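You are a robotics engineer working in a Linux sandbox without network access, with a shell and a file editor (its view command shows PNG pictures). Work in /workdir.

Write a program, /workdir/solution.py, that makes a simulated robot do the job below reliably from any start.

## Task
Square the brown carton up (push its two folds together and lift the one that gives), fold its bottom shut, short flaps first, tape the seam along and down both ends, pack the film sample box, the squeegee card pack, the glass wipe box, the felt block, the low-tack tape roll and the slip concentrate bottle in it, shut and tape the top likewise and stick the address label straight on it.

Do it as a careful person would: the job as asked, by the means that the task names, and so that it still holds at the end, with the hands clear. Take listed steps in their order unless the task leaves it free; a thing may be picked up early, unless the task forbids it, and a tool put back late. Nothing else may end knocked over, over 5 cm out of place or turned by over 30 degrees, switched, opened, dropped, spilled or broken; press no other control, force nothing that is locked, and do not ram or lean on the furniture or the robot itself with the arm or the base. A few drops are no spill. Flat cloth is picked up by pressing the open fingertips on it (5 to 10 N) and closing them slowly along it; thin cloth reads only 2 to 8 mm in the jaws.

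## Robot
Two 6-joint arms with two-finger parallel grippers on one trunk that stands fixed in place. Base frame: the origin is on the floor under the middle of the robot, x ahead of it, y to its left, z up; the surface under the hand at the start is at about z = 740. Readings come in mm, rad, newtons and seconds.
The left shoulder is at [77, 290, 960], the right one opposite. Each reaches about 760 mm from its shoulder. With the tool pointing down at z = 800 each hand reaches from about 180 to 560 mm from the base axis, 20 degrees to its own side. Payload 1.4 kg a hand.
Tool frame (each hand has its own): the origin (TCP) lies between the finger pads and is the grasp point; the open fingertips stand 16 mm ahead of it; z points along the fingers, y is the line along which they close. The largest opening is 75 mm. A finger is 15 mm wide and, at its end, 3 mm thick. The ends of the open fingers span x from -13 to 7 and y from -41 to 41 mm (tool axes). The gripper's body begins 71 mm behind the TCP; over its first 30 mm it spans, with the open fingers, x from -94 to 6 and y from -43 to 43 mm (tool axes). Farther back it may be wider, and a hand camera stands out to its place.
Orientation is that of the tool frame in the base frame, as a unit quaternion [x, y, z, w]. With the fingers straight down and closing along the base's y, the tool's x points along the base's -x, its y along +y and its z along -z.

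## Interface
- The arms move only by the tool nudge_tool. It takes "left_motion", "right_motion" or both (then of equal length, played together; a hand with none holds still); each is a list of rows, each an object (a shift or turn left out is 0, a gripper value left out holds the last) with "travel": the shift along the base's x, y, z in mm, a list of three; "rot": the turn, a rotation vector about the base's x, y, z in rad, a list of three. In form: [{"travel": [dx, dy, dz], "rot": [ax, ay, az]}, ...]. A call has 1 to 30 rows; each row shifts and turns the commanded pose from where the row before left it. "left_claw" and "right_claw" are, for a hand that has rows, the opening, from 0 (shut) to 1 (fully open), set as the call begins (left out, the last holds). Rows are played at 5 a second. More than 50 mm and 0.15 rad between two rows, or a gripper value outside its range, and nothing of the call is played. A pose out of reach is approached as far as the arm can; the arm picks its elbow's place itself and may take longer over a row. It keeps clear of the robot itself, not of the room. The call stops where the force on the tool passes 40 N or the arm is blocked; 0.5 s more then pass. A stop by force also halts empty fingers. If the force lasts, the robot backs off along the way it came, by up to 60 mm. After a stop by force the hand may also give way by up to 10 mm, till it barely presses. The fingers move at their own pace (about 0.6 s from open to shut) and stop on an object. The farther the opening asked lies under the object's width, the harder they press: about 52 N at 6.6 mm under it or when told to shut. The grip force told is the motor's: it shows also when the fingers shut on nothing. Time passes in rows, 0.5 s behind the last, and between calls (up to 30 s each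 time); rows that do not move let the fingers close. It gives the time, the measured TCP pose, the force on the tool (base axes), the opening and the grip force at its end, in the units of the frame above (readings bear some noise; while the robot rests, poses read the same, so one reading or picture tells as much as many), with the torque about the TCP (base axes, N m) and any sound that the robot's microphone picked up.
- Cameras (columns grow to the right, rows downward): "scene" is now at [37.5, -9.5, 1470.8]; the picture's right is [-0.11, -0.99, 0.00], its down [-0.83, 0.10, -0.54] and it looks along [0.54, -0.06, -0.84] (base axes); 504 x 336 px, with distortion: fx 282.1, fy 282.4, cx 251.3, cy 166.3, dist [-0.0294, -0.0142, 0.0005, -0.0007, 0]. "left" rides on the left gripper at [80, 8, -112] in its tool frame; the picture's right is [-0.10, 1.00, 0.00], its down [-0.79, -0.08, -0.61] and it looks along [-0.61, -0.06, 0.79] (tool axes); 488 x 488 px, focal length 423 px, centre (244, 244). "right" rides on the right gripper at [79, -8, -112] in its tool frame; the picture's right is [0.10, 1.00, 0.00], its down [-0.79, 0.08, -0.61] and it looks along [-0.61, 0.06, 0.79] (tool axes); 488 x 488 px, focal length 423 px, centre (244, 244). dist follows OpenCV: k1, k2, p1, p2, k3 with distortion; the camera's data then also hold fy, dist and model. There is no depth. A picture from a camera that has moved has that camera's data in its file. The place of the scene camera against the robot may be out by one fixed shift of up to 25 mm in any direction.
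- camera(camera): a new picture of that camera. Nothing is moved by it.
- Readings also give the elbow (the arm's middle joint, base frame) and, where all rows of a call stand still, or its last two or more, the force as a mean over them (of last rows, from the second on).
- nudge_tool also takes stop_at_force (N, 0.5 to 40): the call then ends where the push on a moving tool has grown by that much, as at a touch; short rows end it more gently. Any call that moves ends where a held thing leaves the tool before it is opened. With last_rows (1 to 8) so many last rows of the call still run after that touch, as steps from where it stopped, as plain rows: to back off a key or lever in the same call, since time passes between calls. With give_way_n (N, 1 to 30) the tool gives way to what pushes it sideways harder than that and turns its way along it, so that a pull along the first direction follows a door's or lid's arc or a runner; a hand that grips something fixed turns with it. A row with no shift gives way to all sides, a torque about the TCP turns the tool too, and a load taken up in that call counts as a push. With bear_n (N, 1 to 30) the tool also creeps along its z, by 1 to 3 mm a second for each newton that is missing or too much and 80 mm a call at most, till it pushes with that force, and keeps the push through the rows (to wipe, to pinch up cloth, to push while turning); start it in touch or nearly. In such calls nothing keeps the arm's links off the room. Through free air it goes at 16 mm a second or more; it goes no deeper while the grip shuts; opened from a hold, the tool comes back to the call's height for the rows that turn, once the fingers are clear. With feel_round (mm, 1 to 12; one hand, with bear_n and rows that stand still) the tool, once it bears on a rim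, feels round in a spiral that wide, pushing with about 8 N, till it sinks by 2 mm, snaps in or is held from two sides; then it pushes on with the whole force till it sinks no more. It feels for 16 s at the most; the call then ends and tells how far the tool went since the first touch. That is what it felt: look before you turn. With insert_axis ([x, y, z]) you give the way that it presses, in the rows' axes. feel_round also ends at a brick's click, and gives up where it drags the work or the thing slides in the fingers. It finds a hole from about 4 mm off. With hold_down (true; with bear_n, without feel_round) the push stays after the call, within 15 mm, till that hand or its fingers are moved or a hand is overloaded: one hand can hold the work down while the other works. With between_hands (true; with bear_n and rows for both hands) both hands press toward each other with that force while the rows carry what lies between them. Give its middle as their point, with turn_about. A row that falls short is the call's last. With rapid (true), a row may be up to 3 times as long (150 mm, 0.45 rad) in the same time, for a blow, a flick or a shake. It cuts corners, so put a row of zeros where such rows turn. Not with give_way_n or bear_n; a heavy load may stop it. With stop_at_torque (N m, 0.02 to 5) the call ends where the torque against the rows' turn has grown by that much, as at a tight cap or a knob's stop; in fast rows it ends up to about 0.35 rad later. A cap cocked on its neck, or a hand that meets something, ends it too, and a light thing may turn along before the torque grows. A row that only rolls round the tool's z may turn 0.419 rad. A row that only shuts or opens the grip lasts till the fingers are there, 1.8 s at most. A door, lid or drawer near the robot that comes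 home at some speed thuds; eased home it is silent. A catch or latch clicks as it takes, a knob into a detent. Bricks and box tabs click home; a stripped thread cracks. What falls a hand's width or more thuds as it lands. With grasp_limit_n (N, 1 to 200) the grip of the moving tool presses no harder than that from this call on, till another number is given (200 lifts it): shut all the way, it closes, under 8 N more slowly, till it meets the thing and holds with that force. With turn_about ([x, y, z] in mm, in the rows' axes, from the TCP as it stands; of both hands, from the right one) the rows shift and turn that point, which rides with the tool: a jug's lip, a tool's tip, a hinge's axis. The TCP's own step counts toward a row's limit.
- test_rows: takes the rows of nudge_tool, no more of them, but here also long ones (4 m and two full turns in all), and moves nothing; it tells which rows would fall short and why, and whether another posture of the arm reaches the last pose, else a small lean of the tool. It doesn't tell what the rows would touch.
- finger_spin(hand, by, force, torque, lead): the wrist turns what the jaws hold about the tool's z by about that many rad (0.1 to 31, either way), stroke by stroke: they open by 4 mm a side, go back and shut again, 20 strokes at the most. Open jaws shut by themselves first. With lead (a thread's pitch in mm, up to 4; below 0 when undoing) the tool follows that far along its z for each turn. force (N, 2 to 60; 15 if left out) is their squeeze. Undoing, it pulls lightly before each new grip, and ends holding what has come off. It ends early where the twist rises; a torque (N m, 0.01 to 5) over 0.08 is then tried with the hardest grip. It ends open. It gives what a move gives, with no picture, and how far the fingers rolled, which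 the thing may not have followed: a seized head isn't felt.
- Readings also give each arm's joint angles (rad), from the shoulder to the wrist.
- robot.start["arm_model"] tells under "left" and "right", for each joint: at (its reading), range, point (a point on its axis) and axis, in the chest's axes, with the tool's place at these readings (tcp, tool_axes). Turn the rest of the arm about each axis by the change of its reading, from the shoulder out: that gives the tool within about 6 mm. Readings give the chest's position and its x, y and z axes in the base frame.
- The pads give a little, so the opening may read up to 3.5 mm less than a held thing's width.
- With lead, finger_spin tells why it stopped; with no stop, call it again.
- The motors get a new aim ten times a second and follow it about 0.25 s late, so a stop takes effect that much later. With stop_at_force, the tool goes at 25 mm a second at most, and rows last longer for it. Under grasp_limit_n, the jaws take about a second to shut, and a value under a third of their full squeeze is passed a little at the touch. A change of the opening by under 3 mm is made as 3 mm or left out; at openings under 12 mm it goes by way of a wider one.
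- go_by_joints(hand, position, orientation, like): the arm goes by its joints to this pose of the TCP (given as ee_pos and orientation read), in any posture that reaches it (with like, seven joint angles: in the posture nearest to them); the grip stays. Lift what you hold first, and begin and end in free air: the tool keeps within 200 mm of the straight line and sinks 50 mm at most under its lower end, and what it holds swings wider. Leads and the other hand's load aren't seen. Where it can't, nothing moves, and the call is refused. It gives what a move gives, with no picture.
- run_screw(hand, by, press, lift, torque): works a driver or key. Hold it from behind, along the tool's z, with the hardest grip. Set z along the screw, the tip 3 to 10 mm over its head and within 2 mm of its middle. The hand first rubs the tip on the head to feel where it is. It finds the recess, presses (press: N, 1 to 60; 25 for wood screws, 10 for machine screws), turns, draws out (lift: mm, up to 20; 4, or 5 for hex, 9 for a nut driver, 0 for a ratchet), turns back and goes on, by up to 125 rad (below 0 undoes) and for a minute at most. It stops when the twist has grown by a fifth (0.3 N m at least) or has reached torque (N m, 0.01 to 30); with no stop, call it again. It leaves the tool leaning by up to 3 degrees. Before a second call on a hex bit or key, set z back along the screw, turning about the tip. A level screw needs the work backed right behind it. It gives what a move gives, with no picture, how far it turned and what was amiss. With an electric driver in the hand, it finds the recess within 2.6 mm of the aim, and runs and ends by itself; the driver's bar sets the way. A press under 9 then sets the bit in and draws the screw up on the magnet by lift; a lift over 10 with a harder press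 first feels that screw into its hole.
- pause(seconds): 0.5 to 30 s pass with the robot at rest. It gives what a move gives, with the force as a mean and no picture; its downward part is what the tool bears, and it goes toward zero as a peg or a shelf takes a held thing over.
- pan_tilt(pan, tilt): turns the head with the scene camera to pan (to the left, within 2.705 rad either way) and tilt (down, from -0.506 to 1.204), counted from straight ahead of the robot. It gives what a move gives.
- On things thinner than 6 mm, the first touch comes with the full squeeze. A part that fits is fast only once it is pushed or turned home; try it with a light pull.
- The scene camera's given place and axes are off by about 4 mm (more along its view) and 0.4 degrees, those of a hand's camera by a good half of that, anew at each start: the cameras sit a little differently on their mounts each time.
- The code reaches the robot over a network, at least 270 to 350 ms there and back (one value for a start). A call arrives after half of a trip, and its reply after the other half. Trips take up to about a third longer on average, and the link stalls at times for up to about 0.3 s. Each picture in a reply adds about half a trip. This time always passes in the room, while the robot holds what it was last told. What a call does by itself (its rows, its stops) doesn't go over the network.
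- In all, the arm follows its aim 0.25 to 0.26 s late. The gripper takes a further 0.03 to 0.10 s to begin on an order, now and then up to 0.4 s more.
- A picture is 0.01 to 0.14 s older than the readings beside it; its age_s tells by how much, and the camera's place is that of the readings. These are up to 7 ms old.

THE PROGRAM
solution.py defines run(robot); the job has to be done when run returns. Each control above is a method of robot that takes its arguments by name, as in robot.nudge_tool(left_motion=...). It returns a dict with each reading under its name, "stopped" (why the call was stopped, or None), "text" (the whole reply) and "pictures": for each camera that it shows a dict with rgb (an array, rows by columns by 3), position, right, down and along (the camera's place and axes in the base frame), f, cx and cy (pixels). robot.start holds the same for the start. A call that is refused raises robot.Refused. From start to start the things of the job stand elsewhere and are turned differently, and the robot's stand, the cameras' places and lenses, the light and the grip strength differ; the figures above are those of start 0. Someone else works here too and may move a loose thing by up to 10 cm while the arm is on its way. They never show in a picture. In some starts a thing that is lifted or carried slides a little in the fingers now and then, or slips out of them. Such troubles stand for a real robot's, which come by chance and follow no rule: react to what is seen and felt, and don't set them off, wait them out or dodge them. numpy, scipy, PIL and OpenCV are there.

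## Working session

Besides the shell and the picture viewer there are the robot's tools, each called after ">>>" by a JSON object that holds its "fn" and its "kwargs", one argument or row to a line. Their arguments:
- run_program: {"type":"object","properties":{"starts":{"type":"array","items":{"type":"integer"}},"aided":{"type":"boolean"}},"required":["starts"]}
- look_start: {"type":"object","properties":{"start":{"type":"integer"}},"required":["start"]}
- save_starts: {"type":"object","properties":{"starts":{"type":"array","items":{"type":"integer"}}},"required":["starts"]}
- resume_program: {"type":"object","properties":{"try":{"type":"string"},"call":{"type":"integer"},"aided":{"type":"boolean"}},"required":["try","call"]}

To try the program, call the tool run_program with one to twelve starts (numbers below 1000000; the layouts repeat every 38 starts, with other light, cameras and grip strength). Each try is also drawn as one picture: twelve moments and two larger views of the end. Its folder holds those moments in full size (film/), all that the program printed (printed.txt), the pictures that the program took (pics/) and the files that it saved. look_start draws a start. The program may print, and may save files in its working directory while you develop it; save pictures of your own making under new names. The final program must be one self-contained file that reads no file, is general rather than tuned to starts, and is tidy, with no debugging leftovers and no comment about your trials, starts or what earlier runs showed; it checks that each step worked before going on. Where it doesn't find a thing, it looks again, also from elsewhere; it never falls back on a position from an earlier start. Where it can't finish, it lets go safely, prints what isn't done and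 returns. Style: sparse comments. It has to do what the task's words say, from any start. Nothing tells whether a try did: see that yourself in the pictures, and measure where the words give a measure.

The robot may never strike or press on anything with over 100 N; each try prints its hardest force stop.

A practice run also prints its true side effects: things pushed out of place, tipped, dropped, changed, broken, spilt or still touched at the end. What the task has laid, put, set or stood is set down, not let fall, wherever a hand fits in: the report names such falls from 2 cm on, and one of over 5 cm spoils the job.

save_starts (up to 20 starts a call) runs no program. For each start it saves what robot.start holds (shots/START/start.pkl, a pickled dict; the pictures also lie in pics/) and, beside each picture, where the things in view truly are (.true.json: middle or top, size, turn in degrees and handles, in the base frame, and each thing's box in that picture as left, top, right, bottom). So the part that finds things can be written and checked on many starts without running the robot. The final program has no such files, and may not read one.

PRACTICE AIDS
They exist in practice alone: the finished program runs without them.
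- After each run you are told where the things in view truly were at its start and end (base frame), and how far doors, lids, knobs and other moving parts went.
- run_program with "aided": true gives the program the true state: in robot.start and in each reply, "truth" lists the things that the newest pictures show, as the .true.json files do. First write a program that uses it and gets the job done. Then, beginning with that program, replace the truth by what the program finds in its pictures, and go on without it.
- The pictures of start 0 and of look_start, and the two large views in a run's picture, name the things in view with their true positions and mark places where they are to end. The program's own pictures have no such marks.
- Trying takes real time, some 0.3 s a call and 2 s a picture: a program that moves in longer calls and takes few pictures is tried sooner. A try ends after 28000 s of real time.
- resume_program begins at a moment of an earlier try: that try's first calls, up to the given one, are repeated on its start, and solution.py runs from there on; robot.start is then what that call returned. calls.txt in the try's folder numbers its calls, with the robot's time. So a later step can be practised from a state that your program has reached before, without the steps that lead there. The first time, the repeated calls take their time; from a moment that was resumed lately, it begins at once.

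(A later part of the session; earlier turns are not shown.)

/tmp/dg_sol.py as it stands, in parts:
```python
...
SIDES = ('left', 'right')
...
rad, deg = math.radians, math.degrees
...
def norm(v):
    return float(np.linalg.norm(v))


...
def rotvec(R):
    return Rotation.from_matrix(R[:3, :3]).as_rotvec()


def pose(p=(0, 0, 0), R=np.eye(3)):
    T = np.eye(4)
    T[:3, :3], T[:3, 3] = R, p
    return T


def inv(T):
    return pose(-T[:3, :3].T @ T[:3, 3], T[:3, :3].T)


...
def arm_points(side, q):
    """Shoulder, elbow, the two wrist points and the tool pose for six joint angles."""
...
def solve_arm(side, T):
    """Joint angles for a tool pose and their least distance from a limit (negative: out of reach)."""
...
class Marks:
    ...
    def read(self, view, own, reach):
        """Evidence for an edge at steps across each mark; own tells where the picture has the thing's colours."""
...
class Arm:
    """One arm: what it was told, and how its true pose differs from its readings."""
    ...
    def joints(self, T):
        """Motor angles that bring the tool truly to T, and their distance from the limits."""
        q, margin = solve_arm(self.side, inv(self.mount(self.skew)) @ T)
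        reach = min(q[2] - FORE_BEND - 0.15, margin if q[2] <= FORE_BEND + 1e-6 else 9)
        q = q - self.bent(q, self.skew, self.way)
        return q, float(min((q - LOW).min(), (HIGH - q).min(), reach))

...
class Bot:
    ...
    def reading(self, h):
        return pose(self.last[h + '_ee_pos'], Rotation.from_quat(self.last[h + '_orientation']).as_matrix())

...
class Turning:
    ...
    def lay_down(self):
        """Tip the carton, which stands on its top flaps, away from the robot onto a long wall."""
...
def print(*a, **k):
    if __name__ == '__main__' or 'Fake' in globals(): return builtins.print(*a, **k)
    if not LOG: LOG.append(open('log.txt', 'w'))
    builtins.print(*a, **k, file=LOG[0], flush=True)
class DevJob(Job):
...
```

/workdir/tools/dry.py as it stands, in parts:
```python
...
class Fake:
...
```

```bash
cd /workdir && export OMP_NUM_THREADS=1; grep -n "blocked" -B3 runs/081_start117/log.txt runs/081_start97/log.txt runs/077_start5[5679]/log.txt | cut -c1-230 | head -60; sed -n 1,60p src/dev.py
```

```text
runs/081_start117/log.txt-234-   choose move the carton [20.1]
runs/081_start117/log.txt-235-  !! margin left -0.54 [0.42, 1.3, 0.24, 1.54, 0.93, -2.21]
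runs/081_start117/log.txt-236-  !! margin left -0.03 [0.68, 1.2, 0.37, 1.41, 1.06, 1.12]
runs/081_start117/log.txt:237:   >> [734.7] stopped in row 10 (left hand): the arm was blocked (hand on something outside); the commanded pose is now the measured one
runs/081_start117/log.txt:238:turn it over: an arm was stopped on its way: stopped in row 10 (left hand): the arm was blocked (hand on something outside); the commanded pose is now the measured one
--
runs/081_start117/log.txt-467-survey v138 1408s 0.89 0.91 40 at 476,-91,794 y-39 sh89 | err [1 3 2] r[0 0 1] sh-0 Bt90/90 Lt90/90 Rt86/90
runs/081_start117/log.txt-468-   choose fold the long top flaps [0.3, -70, 160, 90]
runs/081_start117/log.txt-469-   press 1415s box 469,-96,792 yaw-40 sh90 Bb90 Bt90 Ft13 Lt90 Rt90 | l e-6,3,-1 F-7,4,13 r e-1,2,-4 F3,2,7 
runs/081_start117/log.txt:470:   >> [1417.5] stopped in row 4 (right hand): the arm was blocked; the commanded pose is now the measured one
runs/081_start117/log.txt:471:   press 1418s box 471,-99,792 yaw-41 sh90 Bb90 Bt85 Ft11 Lt89 Rt89 | l e0,0,0 F0,0,0 r e0,0,0 F0,0,0 stopped in row 4 (right hand): the arm was blocked; the commanded pose is now the measured one
--
runs/081_start97/log.txt-344-   >> [1395.5] heard: rip, rip
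runs/081_start97/log.txt-345-  roll (102, 12) [101.   0.  12.] F [ 3.  7. 14.] box 408,-80,792 yaw-38
runs/081_start97/log.txt-346-   choose hold the carton [24.4, -30, 120, 55, 180]
runs/081_start97/log.txt:347:   >> [1406.0] stopped in row 4 (left hand): the arm was blocked (hand on something outside); the commanded pose is now the measured one
--
runs/081_start97/log.txt-393-   >> [1539.7] heard: rip, rip
runs/081_start97/log.txt-394-  roll (102, 12) [101.   1.  12.] F [-0.  1.  6.] box 423,-95,792 yaw-36
runs/081_start97/log.txt-395-   choose hold the carton [24.4, -30, 120, 55, 180]
runs/081_start97/log.txt:396:   >> [1550.2] stopped in row 4 (left hand): the arm was blocked (hand on something outside); the commanded pose is now the measured one
--
runs/077_start55/log.txt-199-   choose lay the carton down [12.5]
runs/077_start55/log.txt-200-survey v67 729s 0.88 1.00 79 at 425,-95,866 y-44 sh90 | err [ 3 -4  0] r[0 0 0] sh1
runs/077_start55/log.txt-201-   clasped 738s box 430,-93,866 yaw-45 sh90 Bb90 Fb90 Lb90 | l e1,4,0 F-7,7,0 r e-2,0,0 F8,-5,-2 
runs/077_start55/log.txt:202:   >> [740.5] stopped in row 4 (left hand): the arm was blocked; the commanded pose is now the measured one
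runs/077_start55/log.txt:203:   tips [-1 -1  0] [0 0 0] 740s box 425,-99,866 yaw-48 sh90 Bb90 Fb90 Lb89 | l e0,0,0 F0,0,0 r e0,0,0 F0,0,0 stopped in row 4 (left hand): the arm was blocked; the commanded pose is now the measured on
--
runs/077_start56/log.txt-102-   pinned 492s box 438,-42,866 yaw-36 sh88 Bb-6 Fb90 Lb90 Rb96 | l e-4,2,0 F-3,2,9 r e-2,-3,-10 F-4,-2,9 
runs/077_start56/log.txt-103-survey v50 494s 0.86 0.92 39 at 439,-40,866 y-35 sh86 | err [-1  1  0] r[0 0 1] sh-2 Fb90/90 Bb-6/-6 Lb90/90 Rb89/90
runs/077_start56/log.txt-104-   choose fold the long bottom flaps [0.1, -70, 160, 90]
runs/077_start56/log.txt:105:   >> [502.3] stopped in row 4 (right hand): the arm was blocked; the commanded pose is now the measured one
runs/077_start56/log.txt:106:   press 502s box 439,-49,866 yaw-37 sh89 Fb84 Lb89 Rb90 | l e0,0,0 F0,0,0 r e0,0,0 F0,0,0 stopped in row 4 (right hand): the arm was blocked; the commanded pose is now the measured one
--
runs/077_start57/log.txt-180-   choose lay the carton down [12.5]
runs/077_start57/log.txt-181-survey v62 672s 0.93 0.99 79 at 425,-87,866 y-41 sh89 | err [ 1 -2  0] r[0 0 0] sh0
runs/077_start57/log.txt-182-   clasped 680s box 424,-82,866 yaw-42 sh90 Bb90 Fb90 Lb90 | l e-1,3,-3 F-8,8,1 r e0,2,0 F8,-6,-1 
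runs/077_start57/log.txt:183:   >> [682.0] stopped in row 4 (left hand): the arm was blocked; the commanded pose is now the measured one
runs/077_start57/log.txt:184:   tips [-1 -1  1] [0 0 0] 682s box 416,-96,866 yaw-44 sh90 Bb90 Fb90 Lb89 | l e0,0,0 F0,0,0 r e0,0,0 F0,0,0 stopped in row 4 (left hand): the arm was blocked; the commanded pose is now the measured on
--
runs/077_start59/log.txt-240-   confirm v74 0.94 0.98 [498. 186. 754.]
runs/077_start59/log.txt-241-   gripped w46.8 960s box 371,43,792 yaw-39 sh90 Bb90 Fb90 Lb89 Rb89 Ft-3 | l e0,-1,-3 F0,1,0 r e0,5,1 F0,1,1 
runs/077_start59/log.txt-242-   INHAND [963.6] glass wi [ 3. -0.  9.] -> [ 5. -3. 10.] w46.8
runs/077_start59/log.txt:243:   >> [973.5] stopped in row 6 (left hand): the arm was blocked; the commanded pose is now the measured one
runs/077_start59/log.txt:244:glass wipe box: an arm was stopped on its way: stopped in row 6 (left hand): the arm was blocked; the commanded pose is now the measured one


import time, json, sys, pickle
np.set_printoptions(precision=1, suppress=True, linewidth=200)
T0 = time.time()
QUIET = [False]
def _log(self, hands):
    L = self.last
    for h in hands:
        if QUIET[0]: break
        T = self.at(h); a = self.aim(h)
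        print('  [%.1f] %s p%s e%s r%s F%s w%.1f' % (L['time_s'], h[0], T[:3, 3].round(0).astype(int), (T[:3, 3] - a[:3, 3]).round(1), np.degrees(rotvec(T @ inv(a))).round(0).astype(int), self.push(h), L[h + '_width']))
    extra = [l for l in L['text'].split('\n') if not any(l.startswith(k) for k in ('time_s', 'left_', 'right_', 'chest', 'head pan', 'left joints', 'right joints'))]
    extra = [l for l in extra if l and not l.startswith('stops so far')]
    if VERBOSE[0] > 1: print('RAW', ' '.join('%s lead %s F%s' % (h[0], (self.arm[h].sent[:3, 3] - self.reading(h)[:3, 3]).round(), L[h + '_contact_force']) for h in SIDES))
    for h, arm in self.arm.items():
        T = things(L); arm.__dict__.setdefault('rel', None)
        if not arm.taken or not len(arm.holds): arm.rel = None; continue
        c = [(norm(vec(*x['centre']) - self.at(h)[:3, 3]), n) for n, x in T.items() if 'centre' in x and (n == 'red tape gun' if h == 'right' else n in [g.name for g in all_goods()])]
        if c and min(c)[0] < 110:
            x = T[min(c)[1]]; p = apply(inv(self.at(h)), apply(GAUGE[0], x['centre']))
            if arm.rel is not None and norm(p - arm.rel) > 3.5: print('   INHAND [%.1f]' % L['time_s'], min(c)[1][:8], arm.rel.round(), '->', p.round(), 'w%.1f' % self.width(h))
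            if arm.rel is None or norm(p - arm.rel) > 3.5: arm.rel = p
    if L['stopped'] or extra: print('   >> [%.1f]' % L['time_s'], ' / '.join(extra)[:300])
Bot.log = _log
GAUGE = [np.eye(4)]
def things(r):
    t = r.get('truth') or []
    t = t['things'] if isinstance(t, dict) else t
    return {x['name']: x for x in t}
def snap(b, cam='scene', note='', show='carton'):
    r = b.robot.camera(camera=cam)
    T = things(r); o = []
    for n, x in T.items():
        if any(k in n for k in show.split(',')) and 'inside' not in n:
            n = n.replace('brown carton ', '').replace(' flap', '').replace('bottom', 'B').replace('top', 'T')
            if 'now' in x: o.append('%s %d' % (n, x['now']) + (' c%s' % [int(a) for a in x['centre']] if 'wall' in n else ''))
            else: o.append('%s %s y%d t%d' % (n, [int(a) for a in x['centre']], x['yaw'], x['tilt']))
    print('SNAP', cam, note, 'wall %.0f' % (time.time() - T0), '; '.join(o))
    return r
NCALL = [0]
class Counted:
    def __init__(s, r): s.r = r; s.start = r.start; s.Refused = r.Refused
    def __getattr__(s, n):
        f = getattr(s.r, n)
        def g(**k):
            NCALL[0] += 1
            return f(**k)
        return g
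def devbot(robot, start=None):
    import os
    robot = Counted(robot)
    b = Bot(robot); S = robot.start
    if robot.start['time_s'] > 0:
        import glob
        c = []
        for f in glob.glob('/workdir/ck/%s_*.pkl' % start):
            t, x = map(float, os.path.basename(f)[:-4].split('_')[1:3])
            if -0.3 < S['time_s'] - t < 1.6 and abs(x - S['left_ee_pos'][0]) < 1.5: c.append((-os.path.getmtime(f), f))
        key = min(c)[1][9:]
```

```bash
cd /workdir && cat src/geom.py
```

```text
import collections
import contextlib
import itertools
import math
import re
import numpy as np
import cv2
from scipy import ndimage, optimize
from scipy.optimize import least_squares
from scipy.spatial.transform import Rotation

SIDES = ('left', 'right')
SIGN = {'left': 1.0, 'right': -1.0}
OTHER = {'left': 'right', 'right': 'left'}
TABLE = 740.0
EX, EY, EZ = np.eye(3)
rad, deg = math.radians, math.degrees


def vec(*a):
    return np.array(a, float)


def norm(v):
    return float(np.linalg.norm(v))


def unit(v):
    return np.asarray(v, float) / norm(v)


def cross(a, b):
    return np.take(a, (1, 2, 0), -1) * np.take(b, (2, 0, 1), -1) - np.take(a, (2, 0, 1), -1) * np.take(b, (1, 2, 0), -1)


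def wrap(a, period=2 * math.pi):
    return (a + period / 2) % period - period / 2


def heading_of(v):
    return math.atan2(v[1], v[0])


def rot(axis, angle):
    return Rotation.from_rotvec(unit(axis) * angle).as_matrix()


def rotvec(R):
    return Rotation.from_matrix(R[:3, :3]).as_rotvec()


def pose(p=(0, 0, 0), R=np.eye(3)):
    T = np.eye(4)
    T[:3, :3], T[:3, 3] = R, p
    return T


def inv(T):
    return pose(-T[:3, :3].T @ T[:3, 3], T[:3, :3].T)


def apply(T, p):
    return np.asarray(p, float) @ T[:3, :3].T + T[:3, 3]


def shifted(T, d):
    return pose(T[:3, 3] + d, T[:3, :3])


def turned(T, axis, angle, about=None):
    about = T[:3, 3] if about is None else about
    R = rot(axis, angle)
    return pose(about + R @ (T[:3, 3] - about), R @ T[:3, :3])


def blend(A, B, t):
    w = rotvec(B[:3, :3] @ A[:3, :3].T)
    return pose(A[:3, 3] + t * (B[:3, 3] - A[:3, 3]), Rotation.from_rotvec(w * t).as_matrix() @ A[:3, :3])


def facing(z, x):
    """Tool axes with the fingers along z and the camera side towards x."""
    z = unit(z)
    x = unit(np.asarray(x, float) - z * np.dot(x, z))
    return np.column_stack([x, cross(z, x), z])


# ---------------------------------------------------------------- arm kinematics

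UPPER, FORE, FORE_BEND, WRIST, TOOL = 264.0, 252.2, 0.2402, 73.9, vec(44.0, 0.0, 166.4)
LOW = vec(-2.583, -1.535, 0.035, -1.535, 0.035, -2.059)
HIGH = vec(3.019, 2.059, 3.054, 1.535, 3.106, 2.059)


def foot(side):
    """The spot at the table's level about which an arm swings."""
    return vec(60, SIGN[side] * 300, TABLE)


def rating(option):
    return option[0]


def arm_points(side, q):
    """Shoulder, elbow, the two wrist points and the tool pose for six joint angles."""
    s = SIGN[side]
    r = vec(math.cos(q[0]), -s * math.sin(q[0]), 0)
    t = cross(EZ, r)

    def along(a):
        return r * math.sin(a) + EZ * math.cos(a)
    shoulder = vec(60, s * 300, 960) + 20 * r
    elbow = shoulder + UPPER * along(q[1])
    wrist = elbow + FORE * along(q[1] + q[2] - FORE_BEND)
    a = q[1] + q[2] + q[3]
    palm = wrist + WRIST * along(a)
    yaw_axis = along(a - math.pi / 2)
    R = rot(yaw_axis, s * (q[4] - math.pi / 2)) @ np.column_stack([-yaw_axis, t, along(a)]) @ rot(EZ, -s * q[5])
    return shoulder, elbow, wrist, palm, pose(palm + R @ TOOL, R)


def solve_arm(side, T):
    """Joint angles for a tool pose and their least distance from a limit (negative: out of reach)."""
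    s = SIGN[side]
    R = T[:3, :3]
    w = T[:3, 3] - R @ TOOL - vec(60, s * 300, 960)
    q0 = math.atan2(-s * w[1], w[0])
    r = vec(math.cos(q0), -s * math.sin(q0), 0)
    t = vec(-r[1], r[0], 0)
    z = R[:, 2]
    a = math.atan2(-(z @ r), -z[2]) + math.pi
    a = a - 2 * math.pi if a > 1.6 * math.pi else a
    q4 = math.pi / 2 + s * math.asin(np.clip(z @ t, -1, 1))
    u, v = w @ r - 20 - WRIST * math.sin(a), w[2] - WRIST * math.cos(a)
    c = (u * u + v * v - UPPER ** 2 - FORE ** 2) / (2 * UPPER * FORE)
    bend = math.acos(np.clip(c, -1, 1))
    q1 = math.atan2(u, v) - math.atan2(FORE * math.sin(bend), UPPER + FORE * math.cos(bend))
    q2 = bend + FORE_BEND
    x0 = r * math.cos(a) - EZ * math.sin(a)
    q5 = -s * math.atan2(-(R[:, 1] @ x0), R[:, 0] @ x0)
    q = vec(q0, q1, q2, a - q1 - q2, q4, q5)
    margin = min((q - LOW).min(), (HIGH - q).min(), bend - 0.15 if c < 1 else 0.85 - c)
    return q, float(margin)
```

```bash
cd /workdir && export OMP_NUM_THREADS=1; sed -n 1,23p tools/dry.py | cut -c1-260; sed -n 38,80p tools/dry.py | cut -c1-220; sed -n 60,226p src/dev.py | grep -n "def " 
```

```text
"""dry.py LAYOUT|CKFILE : run solution.py against a kinematic fake with perfect sight"""
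import sys,glob,os
exec(compile(open(os.environ.get('SOL','/workdir/solution.py')).read(),os.environ.get('SOL','/workdir/solution.py'),'exec'))
def layout(s):
    T={}
    for c in ('left','right','scene'): T.update({x['name']:x for x in json.load(open('/workdir/shots/%d/pics/000_%s.true.json'%(s,c)))['things']})
    if 'brown carton' not in T:
        i=T.get('brown carton inside')
        if i: a=rad(i['yaw']); c=vec(*i['top'][:2])+45*vec(-math.sin(a),math.cos(a))
        else:
            i=T['brown carton back wall']; a=heading_of(i['axis'])+math.pi/2; c=vec(*i['centre'][:2])-150*vec(math.cos(a),math.sin(a))
        T['brown carton']=dict(centre=[*c,742],yaw=deg(wrap(a)))
    c=T['brown carton']['centre']
    T.setdefault('red tape gun',dict(centre=[c[0]+24,c[1]-431,769],yaw=0)); T.setdefault('address label',dict(centre=[c[0]+185,c[1]-320,815],yaw=-90))
    for g in all_goods(): T.setdefault(g.name,dict(centre=[c[0]+60,520,750],yaw=0))
    return T
class Fake:
    fake=True; Refused=RuntimeError
    def __init__(s,arg): s.start=pickle.load(open('/workdir/shots/15/start.pkl','rb')); s.t=0; s.n=0; s.arg=arg; s.claw={}; s.w=0; s.firm=False
    def setup(s,j):
        s.b=b=j.bot; s.j=j; s.held={}; s.was={}
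        def survey(*a,**k): j.box.__dict__.update(j.box.settled().__dict__); j.mind_carton(); return True
        def confirm(h,name,shape,colours,x,spread): return np.array(x,float)
        if int(s.arg)>=38:
            rng=np.random.default_rng(int(s.arg))
            for g in j.goods:
                for _ in range(200):
                    P=level(*(g.pose[:2,3]+rng.uniform(-70,70,2)),rng.uniform(-3.14,3.14)); pts=beads([g.solid(P)],15)[:,:3]
                    if distances(pts,j.besides(g.name)).min()>22 and j.on_table(pts)>5 and norm(P[:2,3]-(60,300))<760 and P[0,3]<min(735,j.bounds[0,0]+420): j.place_good(g,P); break
    def reply(s,dt):
        s.t+=dt; s.n+=1; s.b.heard+='rip'; r={**s.start,'time_s':s.t,'stopped':None,'text':''}
        for h,a in s.b.arm.items():
            T=arm_points(h,a.joints(a.aim)[0])[4]; r[h+'_ee_pos']=T[:3,3]; r[h+'_orientation']=Rotation.from_matrix(T[:3,:3]).as_quat(); r[h+'_width']=s.width(h,a)
        return r
    def width(s,h,a):
        w=s.claw.get(h,a.opening); j=s.j; p=a.aim[:3,3]
        if w>0: s.held.pop(h,None); s.was[h]=round(w); return w
        if h not in s.held:
            near=[(distances(p[None],[g.solid()])[0]+(0 if s.firm else 99),g.size[1]-1.5) for g in j.goods]+[(distances(p[None],gun_solids(j.gun))[0],21.8),(distances(p[None],j.box.solids())[0]-(22 if s.was.get(h)==60 el
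            d,x=min(near); s.held[h]=x if d<8 else 0
        return s.held[h]
    def nudge_tool(s,**k):
        s.claw.update({h:75*k[h+'_claw'] for h in SIDES if h+'_claw' in k}); s.firm=k.get('grasp_limit_n',25 if s.firm else 200)<200
        return s.reply(0.9+0.2*len(k.get('left_motion') or k['right_motion']))
    def pause(s,seconds): return s.reply(seconds)
    def pan_tilt(s,**k): return s.reply(1)
if __name__=='__main__':
  for a in sys.argv[1:]:
    F=Fake(a); t=time.time(); print('==',a)
    try: F.until=os.environ.get('U'); run(F)
    except Trouble as e: print('TROUBLE',e,'after',F.j.done[-1:])
    print('dry: %d calls, %.0f s sim, %.1f s cpu'%(F.n,F.t,time.time()-t))
11:def _arm(d):
13:def ck(b, note=''):
17:def tip(p, R): return pose(np.asarray(p, float) - R @ vec(0, 0, 16), R)
18:def live(b, keys='wall'):
26:def true_carton(r):
31:def look(h, target, d, dist, up):
36:def save_view(b, h, name):
42:def gun_true(r):
45:def gunpose(B, s, z, lam):
48:def extra(b):
50:def box_true(r):
67:def boxline(b, r=None):
72:def state(b, note=''):
74:def scene(b):
77:def true_world(b, start=None):
89:def see_box(b):
100:def print(*a, **k):
105:    def __init__(s, robot):
118:    def restore(s, f):
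123:    def ck(s, t=''):
129:    def saw(s, name, v):
134:    def calibrated(s, S):
139:    def truebox(s):
142:    def surveyed(s, v, box, share, cov, sup):
150:    def confirmed(s, v, parts, share, cov): print('   confirm v%d %.2f %.2f' % (s.shots, share, cov), np.concatenate(corners_of(parts)).mean(0).round())
151:    def stocked(s, g, P, v):
154:    def rep(s, S, t):
156:    def tipnote(s): s.note('tips')
157:    def shot(s, t, h='right'):
160:    def note(s, t):
162:    def troubled(s, name, why, attempt):
```

```bash
cd /workdir && export OMP_NUM_THREADS=1; cat > /tmp/w2.py <<'E'
import sys,os,glob
args=sys.argv[1:]
sys.argv=sys.argv[:1]
exec(open('/workdir/tools/dry.py').read())
old=Arm.order
ON=[0]
def order(self,T,press):
    S=old(self,T,press)
    if ON[0] and press.any():
        q=self.joints(T)[0]; qs=solve_arm(self.side,S)[0]; A=arm_points(self.side,q)[4]
        ROWS.append((self.side[0],(qs-q).round(2),round(norm(S[:3,3]-A[:3,3])),round(deg(norm(rotvec(S@inv(A))))),qs.round(2)))
    return S
Arm.order=order
for a in args:
    f=sorted(glob.glob('/workdir/runs/'+a+'/ck_*fold-and-tape-the-bottom.pkl'))[0]
    F=Fake(f); j=DevJob(F); ROWS=[]; ON[0]=1
    import io,contextlib
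    with contextlib.redirect_stdout(io.StringIO()):
        try: j.lay_down()
        except Trouble as e: pass
    builtins.print('==',a)
    np.set_printoptions(precision=2)
    L=[r for r in ROWS if r[0]=='l']
    for r in L[7:14:2]: builtins.print(*r)
E
python3 /tmp/w2.py 081_start73 081_start70 081_start74 081_start75 081_start83 081_start103 2>&1 | cut -c1-200
```

```text
== 081_start73
l [-0.02  0.   -0.05 -0.14  0.04  0.02] 61 12 [ 0.95  0.19  2.33 -0.46  1.84  1.79]
l [-0.02 -0.02 -0.05 -0.14  0.04  0.02] 69 13 [ 0.92  0.13  2.31 -0.43  1.8   1.75]
l [-0.02 -0.02 -0.05 -0.15  0.04  0.02] 68 13 [ 0.9   0.11  2.3  -0.39  1.76  1.71]
l [-0.01 -0.01 -0.05 -0.15  0.03  0.02] 67 12 [ 0.86  0.08  2.28 -0.35  1.7   1.66]
== 081_start70
l [ 0.   -0.   -0.05 -0.18  0.03  0.04] 73 14 [ 0.81  0.18  2.35 -0.39  1.6   1.56]
l [-0.01 -0.02 -0.05 -0.18  0.01  0.02] 78 15 [ 0.76  0.14  2.32 -0.34  1.53  1.51]
l [-0.   -0.02 -0.05 -0.18  0.01  0.02] 76 14 [ 0.74  0.12  2.29 -0.28  1.49  1.47]
l [-0.   -0.02 -0.05 -0.18 -0.    0.02] 73 14 [ 0.7   0.11  2.25 -0.22  1.44  1.42]
== 081_start74
l [-0.01  0.   -0.05 -0.16  0.03  0.03] 66 12 [ 0.88  0.11  2.42 -0.46  1.65  1.65]
l [-0.01 -0.02 -0.05 -0.16  0.02  0.02] 72 13 [ 0.85  0.06  2.39 -0.42  1.6   1.61]
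l [-0.01 -0.02 -0.05 -0.16  0.02  0.02] 70 13 [ 0.83  0.04  2.37 -0.37  1.56  1.57]
l [-0.01 -0.02 -0.05 -0.16  0.01  0.02] 68 13 [ 0.79  0.03  2.33 -0.31  1.5   1.52]
== 081_start75
l [-0.02  0.   -0.05 -0.16  0.04  0.02] 66 13 [ 0.94  0.13  2.4  -0.44  1.81  1.83]
l [-0.01 -0.02 -0.05 -0.16  0.03  0.02] 73 14 [ 0.91  0.08  2.38 -0.4   1.76  1.79]
l [-0.01 -0.02 -0.05 -0.16  0.03  0.02] 72 14 [ 0.88  0.06  2.36 -0.35  1.72  1.75]
l [-0.01 -0.02 -0.05 -0.16  0.02  0.02] 71 13 [ 0.84  0.03  2.34 -0.3   1.66  1.7 ]
== 081_start83
l [-0.02  0.   -0.05 -0.16  0.04  0.02] 68 13 [ 0.91  0.15  2.38 -0.43  1.79  1.75]
l [-0.02 -0.02 -0.05 -0.16  0.03  0.02] 75 14 [ 0.88  0.1   2.37 -0.39  1.74  1.71]
l [-0.01 -0.02 -0.05 -0.16  0.03  0.02] 74 14 [ 0.85  0.07  2.35 -0.35  1.7   1.68]
l [-0.01 -0.02 -0.05 -0.16  0.02  0.02] 72 14 [ 0.81  0.05  2.32 -0.3   1.64  1.62]
== 081_start103
l [-0.02 -0.   -0.05 -0.18  0.03  0.02] 73 14 [ 0.87  0.19  2.33 -0.38  1.75  1.7 ]
l [-0.01 -0.02 -0.05 -0.18  0.03  0.02] 80 15 [ 0.84  0.14  2.32 -0.34  1.71  1.66]
l [-0.01 -0.02 -0.05 -0.18  0.02  0.02] 79 15 [ 0.81  0.12  2.3  -0.3   1.66  1.62]
l [-0.01 -0.02 -0.05 -0.18  0.02  0.02] 77 14 [ 0.78  0.1   2.27 -0.25  1.61  1.57]
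```

```bash
cd /workdir && sed -n 158,226p src/dev.py | cut -c1-220; cat exp/full.py; cat tools/mk.sh; cat src/main.py; sed -n 1,12p runs/081_start73/calls.txt; ls runs/081_start73 | head -8
```

```text
LOG = []
def print(*a, **k):
    if __name__ == '__main__' or 'Fake' in globals(): return builtins.print(*a, **k)
    if not LOG: LOG.append(open('log.txt', 'w'))
    builtins.print(*a, **k, file=LOG[0], flush=True)
class DevJob(Job):
    def __init__(s, robot):
        s.fake = type(robot).__name__ == 'Fake'; QUIET[0] = True
        robot = robot if s.fake else Counted(robot)
        Job.__init__(s, robot); s.gauge = np.eye(4); s.shots = 0; s.T = {}
        S = robot.start
        if s.fake: return robot.setup(s)
        if S['time_s'] > 0:
            import glob, os
            c = []
            for f in glob.glob('/workdir/runs/*/ck_*.pkl'):
                t, x, y = map(float, os.path.basename(f)[:-4].split('_')[1:4])
                if -0.5 < S['time_s'] - t < 15 and abs(x - S['left_joint angles'][0]) < 0.01 and abs(y - S['right_ee_pos'][0]) < 1.5: c.append((abs(S['time_s'] - t) // 2, -os.path.getmtime(f), f))
            print('resume', min(c)[2]); s.restore(min(c)[2])
    def restore(s, f):
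        d = pickle.load(open(f, 'rb')); b = s.bot
        for h in SIDES: b.arm[h].__dict__.update(d['arm'][h])
        b.solids = d['solids']; s.__dict__.update(d['job']); s.box = Carton(None, 0); s.box.__dict__.update(d['box']); s.mind_carton(); GAUGE[0] = s.gauge
        for g, e in zip(s.goods, d['goods']): g.pose = e['pose']; g.__dict__.update({k: v for k, v in e.items() if k not in g.__dict__})
    def ck(s, t=''):
        if s.fake: return print('CK', t, '%.0fs' % s.bot.last['time_s'], 'cpu %.0f' % time.process_time())
        b = s.bot; L = b.last
        d = dict(arm={h: a.__dict__ for h, a in b.arm.items()}, solids=b.solids, box=s.box.__dict__, goods=[g.__dict__ for g in s.goods], job={k: v for k, v in s.__dict__.items() if k not in ('bot', 'box', 'goods', 'fake
        pickle.dump(d, open('ck_%.1f_%.3f_%.1f_%s.pkl' % (L['time_s'], L['left_joint angles'][0], L['right_ee_pos'][0], t.replace(' ', '-')), 'wb'))
        print('CK', t, '%.0fs' % L['time_s'], 'call +%d' % NCALL[0], 'cpu %.0f' % time.process_time())
    def saw(s, name, v):
        if s.fake: return
        s.shots += 1; s.T.update(things(s.bot.last))
        pickle.dump(dict(rgb=v.rgb.astype(np.uint8), open=np.packbits(v.open > 0), pose=v.pose, focal=v.focal, centre=v.centre, dist=v.dist, truth=things(s.bot.last), gauge=s.gauge, name=name,
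                         box=s.box and dict(s.box.__dict__), taped=s.taped, at={h: s.bot.at(h) for h in SIDES}, w={h: s.bot.width(h) for h in SIDES}, gun=s.gun), open('v%03d.pkl' % s.shots, 'wb'))
    def calibrated(s, S):
        c = s.T.get('brown carton'); print('cal', [round(e.left) for _, _, e in S], s.scene_error[:3], len(s.places))
        if c:
            t = level(*c['centre'][:2], rad(c['yaw'])) @ pose((75, 0, 0)); m = place_of(s.box.pose)
            s.gauge = pose(np.r_[m[:2] - t[:2, 3], 0]); GAUGE[0] = s.gauge; print('gauge', s.gauge[:2, 3], deg(wrap(m[2] - rad(c['yaw']))))
    def truebox(s):
        B, th = box_true(s.bot.last)
        return (None, th) if B is None else (s.gauge @ B, th)
    def surveyed(s, v, box, share, cov, sup):
        B, th = s.truebox(); o = 'survey v%d %.0fs %.2f %.2f %d at %d,%d,%d y%d sh%d' % (s.shots, s.bot.last['time_s'], share, cov, sup, *box.pose[:3, 3], deg(heading_of(box.pose[:3, 0])), deg(box.shear))
        T = things(s.bot.last); fl = {k: deg(a) for k, a in box.flaps.items()}
        if B is not None: o += ' | err %s r%s sh%.0f' % ((box.pose[:3, 3] - B[:3, 3]).round().astype(int), np.degrees(rotvec(box.pose @ inv(B))).round().astype(int), deg(box.shear - th))
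        for k, a in fl.items():
            x = T.get('brown carton %s %s flap' % k)
            if k[1] not in s.taped and (abs(a) > 4 or x and abs(x['now']) > 4): o += ' %s%s%d/%s' % (k[0][0].upper(), k[1][0], a, '%d' % x['now'] if x else '?')
        print(o)
    def confirmed(s, v, parts, share, cov): print('   confirm v%d %.2f %.2f' % (s.shots, share, cov), np.concatenate(corners_of(parts)).mean(0).round())
    def stocked(s, g, P, v):
        x = s.T.get(g.name)
        print('   stock v%d' % s.shots, g.name[:5], '%.2f' % v.score, 'MISSING' if P is None else P[:2, 3].round().astype(int), '' if P is None or not x else 'err %s %.0f' % ((P[:2, 3] - apply(s.gauge, x['centre'])[:2]).
    def rep(s, S, t):
        if not s.fake: print('  roll', t, s.roller(S).round(0), 'F', (s.bot.push('right') @ S[:3, :3]).round(0), boxline(s.bot)[:22])
    def tipnote(s): s.note('tips')
    def shot(s, t, h='right'):
        if s.fake: return
        b = s.bot; s.look(h); print('   ' + t, 'v%d' % s.shots, 'w', b.width(h))
    def note(s, t):
        if not s.fake: state(s.bot, '   ' + t + ''.join(' %s%s' % (h[0], np.round(s.bot.last[h + '_contact_force']).astype(int)) for h in SIDES) * VERBOSE[0])
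    def troubled(s, name, why, attempt):
        if s.fake: raise why
        if not isinstance(why, Trouble): import traceback; print(traceback.format_exc()[-900:])
        builtins.print('TROUBLE %.0fs' % s.bot.last['time_s'], name, str(why)[:90]); s.ck('trouble')
        if attempt >= MAXTRY[0]: raise RuntimeError('too many')
MAXTRY = [3]
UNTIL=None
def run(robot):
    j=DevJob(robot); j.until=getattr(robot,'until',None) if j.fake else UNTIL
    if j.done: patch(j)
    try:
        left=j.work()
        if not j.fake: builtins.print('left:',left[:2]); after(j)
    except Exception as e:
        if j.fake: raise
        builtins.print('FAILED after', j.done[-1:], repr(e)[:100])
#!/bin/bash
# mk.sh exp.py : dev build
cd /workdir; cat $(cat src/ORDER) src/dev.py exp/patch.py "$@" > solution.py; python3 -m py_compile solution.py


def run(robot):
    left = Job(robot).work()
    print('Not done: ' + '; '.join(left) if left else 'The carton is packed, taped and labelled.')
1 1.3 s pan_tilt
2 4.1 s nudge_tool
3 4.5 s camera
4 5.1 s camera
5 5.9 s camera
6 10.0 s nudge_tool
7 10.3 s camera
8 13.7 s nudge_tool
9 14.0 s camera
10 17.9 s nudge_tool
11 18.3 s camera
12 21.4 s nudge_tool
calls.txt
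ck_105.0_-0.866_222.5_look-round.pkl
ck_105.0_-0.866_222.5_plan-the-work.pkl
ck_216.3_-0.098_220.9_make-room.pkl
ck_284.6_-0.147_397.5_square-the-carton-up.pkl
ck_309.8_0.667_220.0_stand-it-bottom-up.pkl
ck_315.7_-0.874_219.8_shut-bottom.pkl
ck_341.5_-0.878_219.5_shut-bottom.pkl
```

```bash
cd /workdir && cat exp/patch.py; cat > exp/blk.py <<'E'
def run(robot):
    j=DevJob(robot); b=j.bot
    raw=b.robot.r
    class W:
        start=raw.start; Refused=raw.Refused
        def __getattr__(s,n): return getattr(raw,n)
        def nudge_tool(s,**k):
            before={h:b.reading(h) for h in SIDES}; q0={h:np.array(b.last[h+'_joint angles']) for h in SIDES}
            r=raw.nudge_tool(**k)
            for h in SIDES:
                rows=k.get(h+'_motion')
                if rows and b.arm[h].press.any():
                    now=pose(r[h + '_ee_pos'], Rotation.from_quat(r[h + '_orientation']).as_matrix())
                    S=b.arm[h].sent
                    builtins.print('%.1f'%r['time_s'],h[0],len(rows),'cmd',np.sum([x['travel'] for x in rows],0).round(1),np.degrees(np.sum([x['rot'] for x in rows],0)).round(1),'moved',(now[:3,3]-before[h][:3,3]).round(1),np.degrees(rotvec(now@inv(before[h]))).round(1),'lead %.0f'%norm(S[:3,3]-now[:3,3]),'%.0f'%deg(norm(rotvec(S@inv(now)))),'F',np.round(r[h+'_contact_force']),(r['stopped'] or '')[:50])
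            if r['stopped']: builtins.print(r['text'][:1500])
            return r
    b.robot=W()
    j.lay_down()
E
tools/mk.sh exp/blk.py
```

```text
def patch(j): pass
def after(j): pass
```

>>> {"fn": "resume_program", "kwargs": {
  "try": "081_start73",
  "call": 323,
  "aided": true
}}

```text
start 73: the program ran to its end; ended at 690 s after 12 calls; force stops 0; side effects: none; picture: runs/082_start73/film.png
truly, at the start (base frame, mm): brown carton middle [412.0, -3.0, 742.0], turned -92.0 degrees; film sample box middle [594.0, -68.0, 758.0], turned 101.0 degrees; brown carton inside top [367.0, -1.0, 818.0], turned -92.0 degrees; squeegee card pack middle [254.0, 248.0, 749.0], turned -88.0 degrees; glass wipe box middle [428.0, 387.0, 754.0], turned -130.0 degrees; low-tack tape roll middle [389.0, 185.0, 749.0], turned 4.0 degrees; slip concentrate bottle middle [290.0, 144.0, 775.0], turned -101.0 degrees; address label middle [580.0, -335.0, 815.0], turned -90.0 degrees; red tape gun middle [419.0, -446.0, 769.0], turned 2.0 degrees; brown carton left bottom flap middle [328.0, 36.0, 748.0], turned to 0.0 degrees (shut 90.0, open 0.0); brown carton left wall middle [413.0, 32.0, 748.0], turned to 2.0 degrees (shut 90.0, open 0.0); brown carton front bottom flap middle [323.0, 1.0, 742.0], turned to 0.0 degrees (shut 90.0, open 0.0); brown carton left top flap middle [498.0, 29.0, 748.0], turned to 0.0 degrees (shut 90.0, open 0.0); brown carton right bottom flap middle [320.0, -184.0, 744.0], turned to -0.0 degrees (shut 90.0, open 0.0); brown carton right wall middle [405.0, -188.0, 744.0], turned to 2.0 degrees (shut 90.0, open 0.0); brown carton front top flap middle [501.0, -6.0, 742.0], turned to 0.0 degrees (shut 90.0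, open 0.0)
truly, at the end (base frame, mm): brown carton middle [388.0, -159.0, 866.0], turned -42.0 degrees; brown carton inside top [440.0, -102.0, 911.0], turned -42.0 degrees; squeegee card pack middle [502.0, 483.0, 749.0], turned 23.0 degrees; glass wipe box middle [428.0, 387.0, 754.0], turned -130.0 degrees; felt block middle [578.0, 338.0, 752.0], turned 133.0 degrees; low-tack tape roll middle [530.0, 207.0, 749.0], turned 13.0 degrees; slip concentrate bottle middle [347.0, 296.0, 775.0], turned -65.0 degrees; address label middle [580.0, -335.0, 815.0], turned -90.0 degrees; brown carton left wall middle [357.0, -27.0, 866.0], turned to 90.0 degrees (shut 90.0, open 0.0); brown carton right wall middle [523.0, -177.0, 866.0], turned to 90.0 degrees (shut 90.0, open 0.0); brown carton left bottom flap middle [385.0, -53.0, 913.0], turned to 89.9 degrees (shut 90.0, open 0.0); brown carton right bottom flap middle [494.0, -152.0, 910.0], turned to 95.3 degrees (shut 90.0, open 0.0); brown carton left top flap middle [358.0, -27.0, 782.0], turned to 1.0 degrees (shut 90.0, open 0.0); brown carton right top flap middle [523.0, -178.0, 782.0], turned to -0.0 degrees (shut 90.0, open 0.0); brown carton front bottom flap middle [414.0, -131.0, 917.0], turned to 90.2 degrees (shut 90.0, open 0.0); brown carton back bottom flap middle [466.0, -74.0, 917.0], turned to 90.3 degrees (shut 90.0, open 0.0)
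truly, parts that move: brown carton left bottom flap turns from 90 (shut) to 0 (open) degrees: 0 at the start, -0.1 to 109.6 on the way, 89.9 at the end; brown carton left wall turns from 90 (shut) to 0 (open) degrees: 2 at the start, 2 to 135 on the way, 90 at the end; brown carton front bottom flap turns from 90 (shut) to 0 (open) degrees: 0 at the start, 0 to 90.8 on the way, 90.2 at the end; brown carton left top flap turns from 90 (shut) to 0 (open) degrees: 0 at the start, 0 to 1.7 on the way, 1 at the end; brown carton right bottom flap turns from 90 (shut) to 0 (open) degrees: -0 at the start, -0.4 to 157.8 on the way, 95.3 at the end; brown carton right wall turns from 90 (shut) to 0 (open) degrees: 2 at the start, 2 to 135 on the way, 90 at the end; brown carton front top flap turns from 90 (shut) to 0 (open) degrees: 0 at the start, 0 to 2 on the way, 1.3 at the end; brown carton back bottom flap turns from 90 (shut) to 0 (open) degrees: 0 at the start, -18.3 to 90.3 on the way, 90.3 at the end
682.5 l 8 cmd [ 34.7 -17.6  56.9] [-10.3  -7.9   4.8] moved [5.6 2.2 1. ] [ 0.1 -0.8  0.8] lead 67 13 F [-10.  11.   2.] 
682.5 r 8 cmd [-36.7  24.    1.6] [2.5 9.9 3.7] moved [-1.8  2.5 -0.5] [ 0.2  1.3 -0.3] lead 44 8 F [14. -9.  0.] 
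684.6 l 4 cmd [ 6.6  8.  29.2] [ 0.5 -1.7 -3.5] moved [-2.8  9.2  5.4] [ 1.9  2.7 -3.5] lead 92 17 F [-0. -1. -1.] stopped in row 4 (left hand): the arm was blocked;
684.6 r 4 cmd [ 2.3 -6.7 17.8] [ 0.3 -0.2 -3.2] moved [-0.1 -4.  13. ] [-0.  -0.2 -2.2] lead 43 8 F [-0.  0.  1.] stopped in row 4 (left hand): the arm was blocked;
time_s: 684.6
left_ee_pos: [308.3, -62.0, 905.8]
left_orientation: [-0.375, 0.829, -0.381, 0.163]
left_contact_force: [-0.3, -0.7, -0.6]
left_ft_torque: [0.05, 0.12, -0.04]
left_width: 0.0
left_grasp_force: 46.4
left_joint angles: [0.923, 0.133, 0.0, 2.358, -0.194, 1.709, 1.712]
left_elbow: [92.9, 255.9, 1222.1]
right_ee_pos: [505.0, -226.4, 888.9]
right_orientation: [0.731, 0.56, 0.208, -0.33]
right_contact_force: [-0.5, 0.2, 0.8]
right_ft_torque: [0.01, -0.08, -0.03]
right_width: 0.0
right_grasp_force: 46.4
right_joint angles: [-0.169, 0.909, 0.0, 1.208, 1.286, 0.803, 1.559]
right_elbow: [285.2, -338.0, 1122.0]
left joints allow a turn about the tool's z of: [3.84, -0.349]
right joints allow a turn about the tool's z of: [0.349, -1.396]
chest position: [0.1, 0.1, 960.2]
chest axes: [[1.0, 0.0, 0.0], [0.0, 1.0, 0.0], [0.0, 0.0, 1.0]]
head pan, tilt: [0.0, 1.0]
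stops so far: 1
stopped in row 4 (left hand): the arm was blocked; the commanded pose is now the measured one
```

```bash
cd /workdir && grep -n "most_rows" src/*.py | cut -c1-140; sed -i 's/^    j.lay_down()/    old=b.move\n    def move(*a,**k):\n        b.most_rows=3 if k.get("press") and k.get("speed") else 26\n        return old(*a,**k)\n    b.move=move\n    j.lay_down()/' exp/blk.py && tools/mk.sh exp/blk.py
```

```text
src/bot.py:132:        self.heard, self.most_rows = '', 26
src/bot.py:176:        chunk = math.ceil(count / math.ceil(count / self.most_rows))
src/label.py:124:        b.most_rows = 10
```

>>> {"fn": "resume_program", "kwargs": {
  "try": "081_start73",
  "call": 323,
  "aided": true
}}

```text
start 73: the program ran to its end; ended at 687 s after 10 calls; force stops 0; side effects: none; picture: runs/083_start73/film.png
truly, at the start (base frame, mm): brown carton middle [412.0, -3.0, 742.0], turned -92.0 degrees; film sample box middle [594.0, -68.0, 758.0], turned 101.0 degrees; brown carton inside top [367.0, -1.0, 818.0], turned -92.0 degrees; squeegee card pack middle [254.0, 248.0, 749.0], turned -88.0 degrees; glass wipe box middle [428.0, 387.0, 754.0], turned -130.0 degrees; low-tack tape roll middle [389.0, 185.0, 749.0], turned 4.0 degrees; slip concentrate bottle middle [290.0, 144.0, 775.0], turned -101.0 degrees; address label middle [580.0, -335.0, 815.0], turned -90.0 degrees; red tape gun middle [419.0, -446.0, 769.0], turned 2.0 degrees; brown carton left bottom flap middle [328.0, 36.0, 748.0], turned to 0.0 degrees (shut 90.0, open 0.0); brown carton left wall middle [413.0, 32.0, 748.0], turned to 2.0 degrees (shut 90.0, open 0.0); brown carton front bottom flap middle [323.0, 1.0, 742.0], turned to 0.0 degrees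 (shut 90.0, open 0.0); brown carton left top flap middle [498.0, 29.0, 748.0], turned to 0.0 degrees (shut 90.0, open 0.0); brown carton right bottom flap middle [320.0, -184.0, 744.0], turned to -0.0 degrees (shut 90.0, open 0.0); brown carton right wall middle [405.0, -188.0, 744.0], turned to 2.0 degrees (shut 90.0, open 0.0); brown carton front top flap middle [501.0, -6.0, 742.0], turned to 0.0 degrees (shut 90.0, open 0.0)
truly, at the end (base frame, mm): brown carton middle [393.0, -154.0, 866.0], turned -41.0 degrees; film sample box middle [356.0, 450.0, 758.0], turned -122.0 degrees; brown carton inside top [443.0, -95.0, 911.0], turned -41.0 degrees; squeegee card pack middle [502.0, 483.0, 749.0], turned 23.0 degrees; glass wipe box middle [428.0, 387.0, 754.0], turned -130.0 degrees; felt block middle [578.0, 338.0, 752.0], turned 133.0 degrees; low-tack tape roll middle [530.0, 207.0, 749.0], turned 13.0 degrees; slip concentrate bottle middle [347.0, 296.0, 775.0], turned -65.0 degrees; address label middle [580.0, -335.0, 815.0], turned -90.0 degrees; brown carton left wall middle [358.0, -22.0, 866.0], turned to 90.0 degrees (shut 90.0, open 0.0); brown carton right wall middle [528.0, -168.0, 866.0], turned to 90.0 degrees (shut 90.0, open 0.0); brown carton left bottom flap middle [387.0, -47.0, 913.0], turned to 89.9 degrees (shut 90.0, open 0.0); brown carton right bottom flap middle [499.0, -143.0, 910.0], turned to 95.4 degrees (shut 90.0, open 0.0); brown carton left top flap middle [359.0, -23.0, 782.0], turned to 1.0 degrees (shut 90.0, open 0.0); brown carton right top flap middle [528.0, -168.0, 782.0], turned to -0.0 degrees (shut 90.0, open 0.0); brown carton front bottom flap middle [418.0, -125.0, 917.0], turned to 90.2 degrees (shut 90.0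, open 0.0)
truly, parts that move: brown carton left bottom flap turns from 90 (shut) to 0 (open) degrees: 0 at the start, 0 to 90 on the way, 89.9 at the end; brown carton left wall turns from 90 (shut) to 0 (open) degrees: 2 at the start, 2 to 90 on the way, 90 at the end; brown carton front bottom flap turns from 90 (shut) to 0 (open) degrees: 0 at the start, 0 to 90.3 on the way, 90.2 at the end; brown carton left top flap turns from 90 (shut) to 0 (open) degrees: 0 at the start, 0 to 1 on the way, 1 at the end; brown carton right bottom flap turns from 90 (shut) to 0 (open) degrees: -0 at the start, -0 to 95.5 on the way, 95.4 at the end; brown carton right wall turns from 90 (shut) to 0 (open) degrees: 2 at the start, 2 to 90 on the way, 90 at the end; brown carton front top flap turns from 90 (shut) to 0 (open) degrees: 0 at the start, 0 to 1.1 on the way, 1.1 at the end; brown carton right top flap turns from 90 (shut) to 0 (open) degrees: -0 at the start, -0 to -0 on the way, -0 at the end
680.6 l 8 cmd [ 35.2 -17.9  56.6] [-10.2  -8.    4.8] moved [4.2 1.8 0.6] [ 0.4 -0.7  0.7] lead 67 13 F [-10.  11.   2.] 
680.6 r 8 cmd [-36.5  24.    1.9] [2.5 9.8 3.6] moved [-3.   3.  -0.5] [ 0.5  0.9 -0.4] lead 44 8 F [ 4. -6. -1.] 
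682.4 l 2 cmd [ 3.2  3.7 20.7] [-0.4 -1.3 -1.7] moved [-7.2  5.8 -3.8] [ 2.   2.  -1.8] lead 93 17 F [-0. -1. -0.] stopped in row 2 (left hand): the arm was blocked;
682.4 r 2 cmd [ 1.5 -3.4  9.5] [ 0.1 -0.1 -1.7] moved [ 1.2 -2.2  5.3] [-0.5 -0.5 -0.9] lead 44 8 F [-1. -0.  0.] stopped in row 2 (left hand): the arm was blocked;
time_s: 682.4
left_ee_pos: [303.3, -65.0, 895.1]
left_orientation: [-0.384, 0.826, -0.377, 0.17]
left_contact_force: [-0.3, -0.9, -0.2]
left_ft_torque: [0.0, 0.1, 0.0]
left_width: 0.0
left_grasp_force: 46.0
left_joint angles: [0.953, 0.161, 0.0, 2.374, -0.232, 1.751, 1.742]
left_elbow: [95.9, 248.8, 1221.0]
right_ee_pos: [504.3, -224.9, 879.0]
right_orientation: [0.725, 0.568, 0.203, -0.334]
right_contact_force: [-1.0, -0.1, 0.0]
right_ft_torque: [-0.04, -0.11, -0.01]
right_width: 0.0
right_grasp_force: 45.6
right_joint angles: [-0.164, 0.942, 0.0, 1.189, 1.293, 0.808, 1.536]
right_elbow: [289.9, -338.0, 1114.9]
left joints allow a turn about the tool's z of: [3.84, -0.175]
right joints allow a turn about the tool's z of: [0.524, -1.396]
chest position: [0.1, 0.1, 960.2]
chest axes: [[1.0, 0.0, 0.0], [0.0, 1.0, 0.0], [0.0, 0.0, 1.0]]
head pan, tilt: [0.0, 1.0]
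stops so far: 1
stopped in row 2 (left hand): the arm was blocked; the commanded pose is now the measured one
```

```bash
cd /workdir && cat > exp/blk.py <<'E'
def run(robot):
    j=DevJob(robot); b=j.bot
    raw=b.robot.r
    class W:
        start=raw.start; Refused=raw.Refused
        def __getattr__(s,n): return getattr(raw,n)
        def nudge_tool(s,**k):
            before={h:b.reading(h) for h in SIDES}; q0={h:np.array(b.last[h+'_joint angles']) for h in SIDES}
            if b.arm['left'].press.any():
                t=raw.test_rows(**{a:v for a,v in k.items() if 'motion' in a}); builtins.print('TEST',t['text'][:600])
            r=raw.nudge_tool(**k)
            for h in SIDES:
                rows=k.get(h+'_motion')
                if rows and b.arm[h].press.any():
                    now=pose(r[h + '_ee_pos'], Rotation.from_quat(r[h + '_orientation']).as_matrix())
                    S=b.arm[h].sent
                    builtins.print('%.1f'%r['time_s'],h[0],len(rows),'cmd',np.sum([x['travel'] for x in rows],0).round(1),np.degrees(np.sum([x['rot'] for x in rows],0)).round(1),'moved',(now[:3,3]-before[h][:3,3]).round(1),np.degrees(rotvec(now@inv(before[h]))).round(1),'lead %.0f'%norm(S[:3,3]-now[:3,3]),'%.0f'%deg(norm(rotvec(S@inv(now)))),'F',np.round(r[h+'_contact_force']),(r['stopped'] or '')[:50])
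                    builtins.print('    q',r[h+'_joint angles'],'sent',solve_arm(h,S)[0].round(3).tolist())
            return r
    b.robot=W()
    j.lay_down()
E
tools/mk.sh exp/blk.py; grep -n "BODY" -A6 src/room.py | head -40
```

```text
5:BODY = [(pose((-30, 0, 700)), vec(200, 410, 170)), (pose((0, 0, 1200)), vec(45, 45, 400))] + [(pose((70, y, 940)), vec(58, 58, 80)) for y in (300, -300)]
6-REACH = vec(450, 450, 350, 220, 190, 110)
7-
8-
9-def block(T, low, high):
10-    """A solid box given by two corners in the frame T."""
11-    low, high = np.asarray(low, float), np.asarray(high, float)
```

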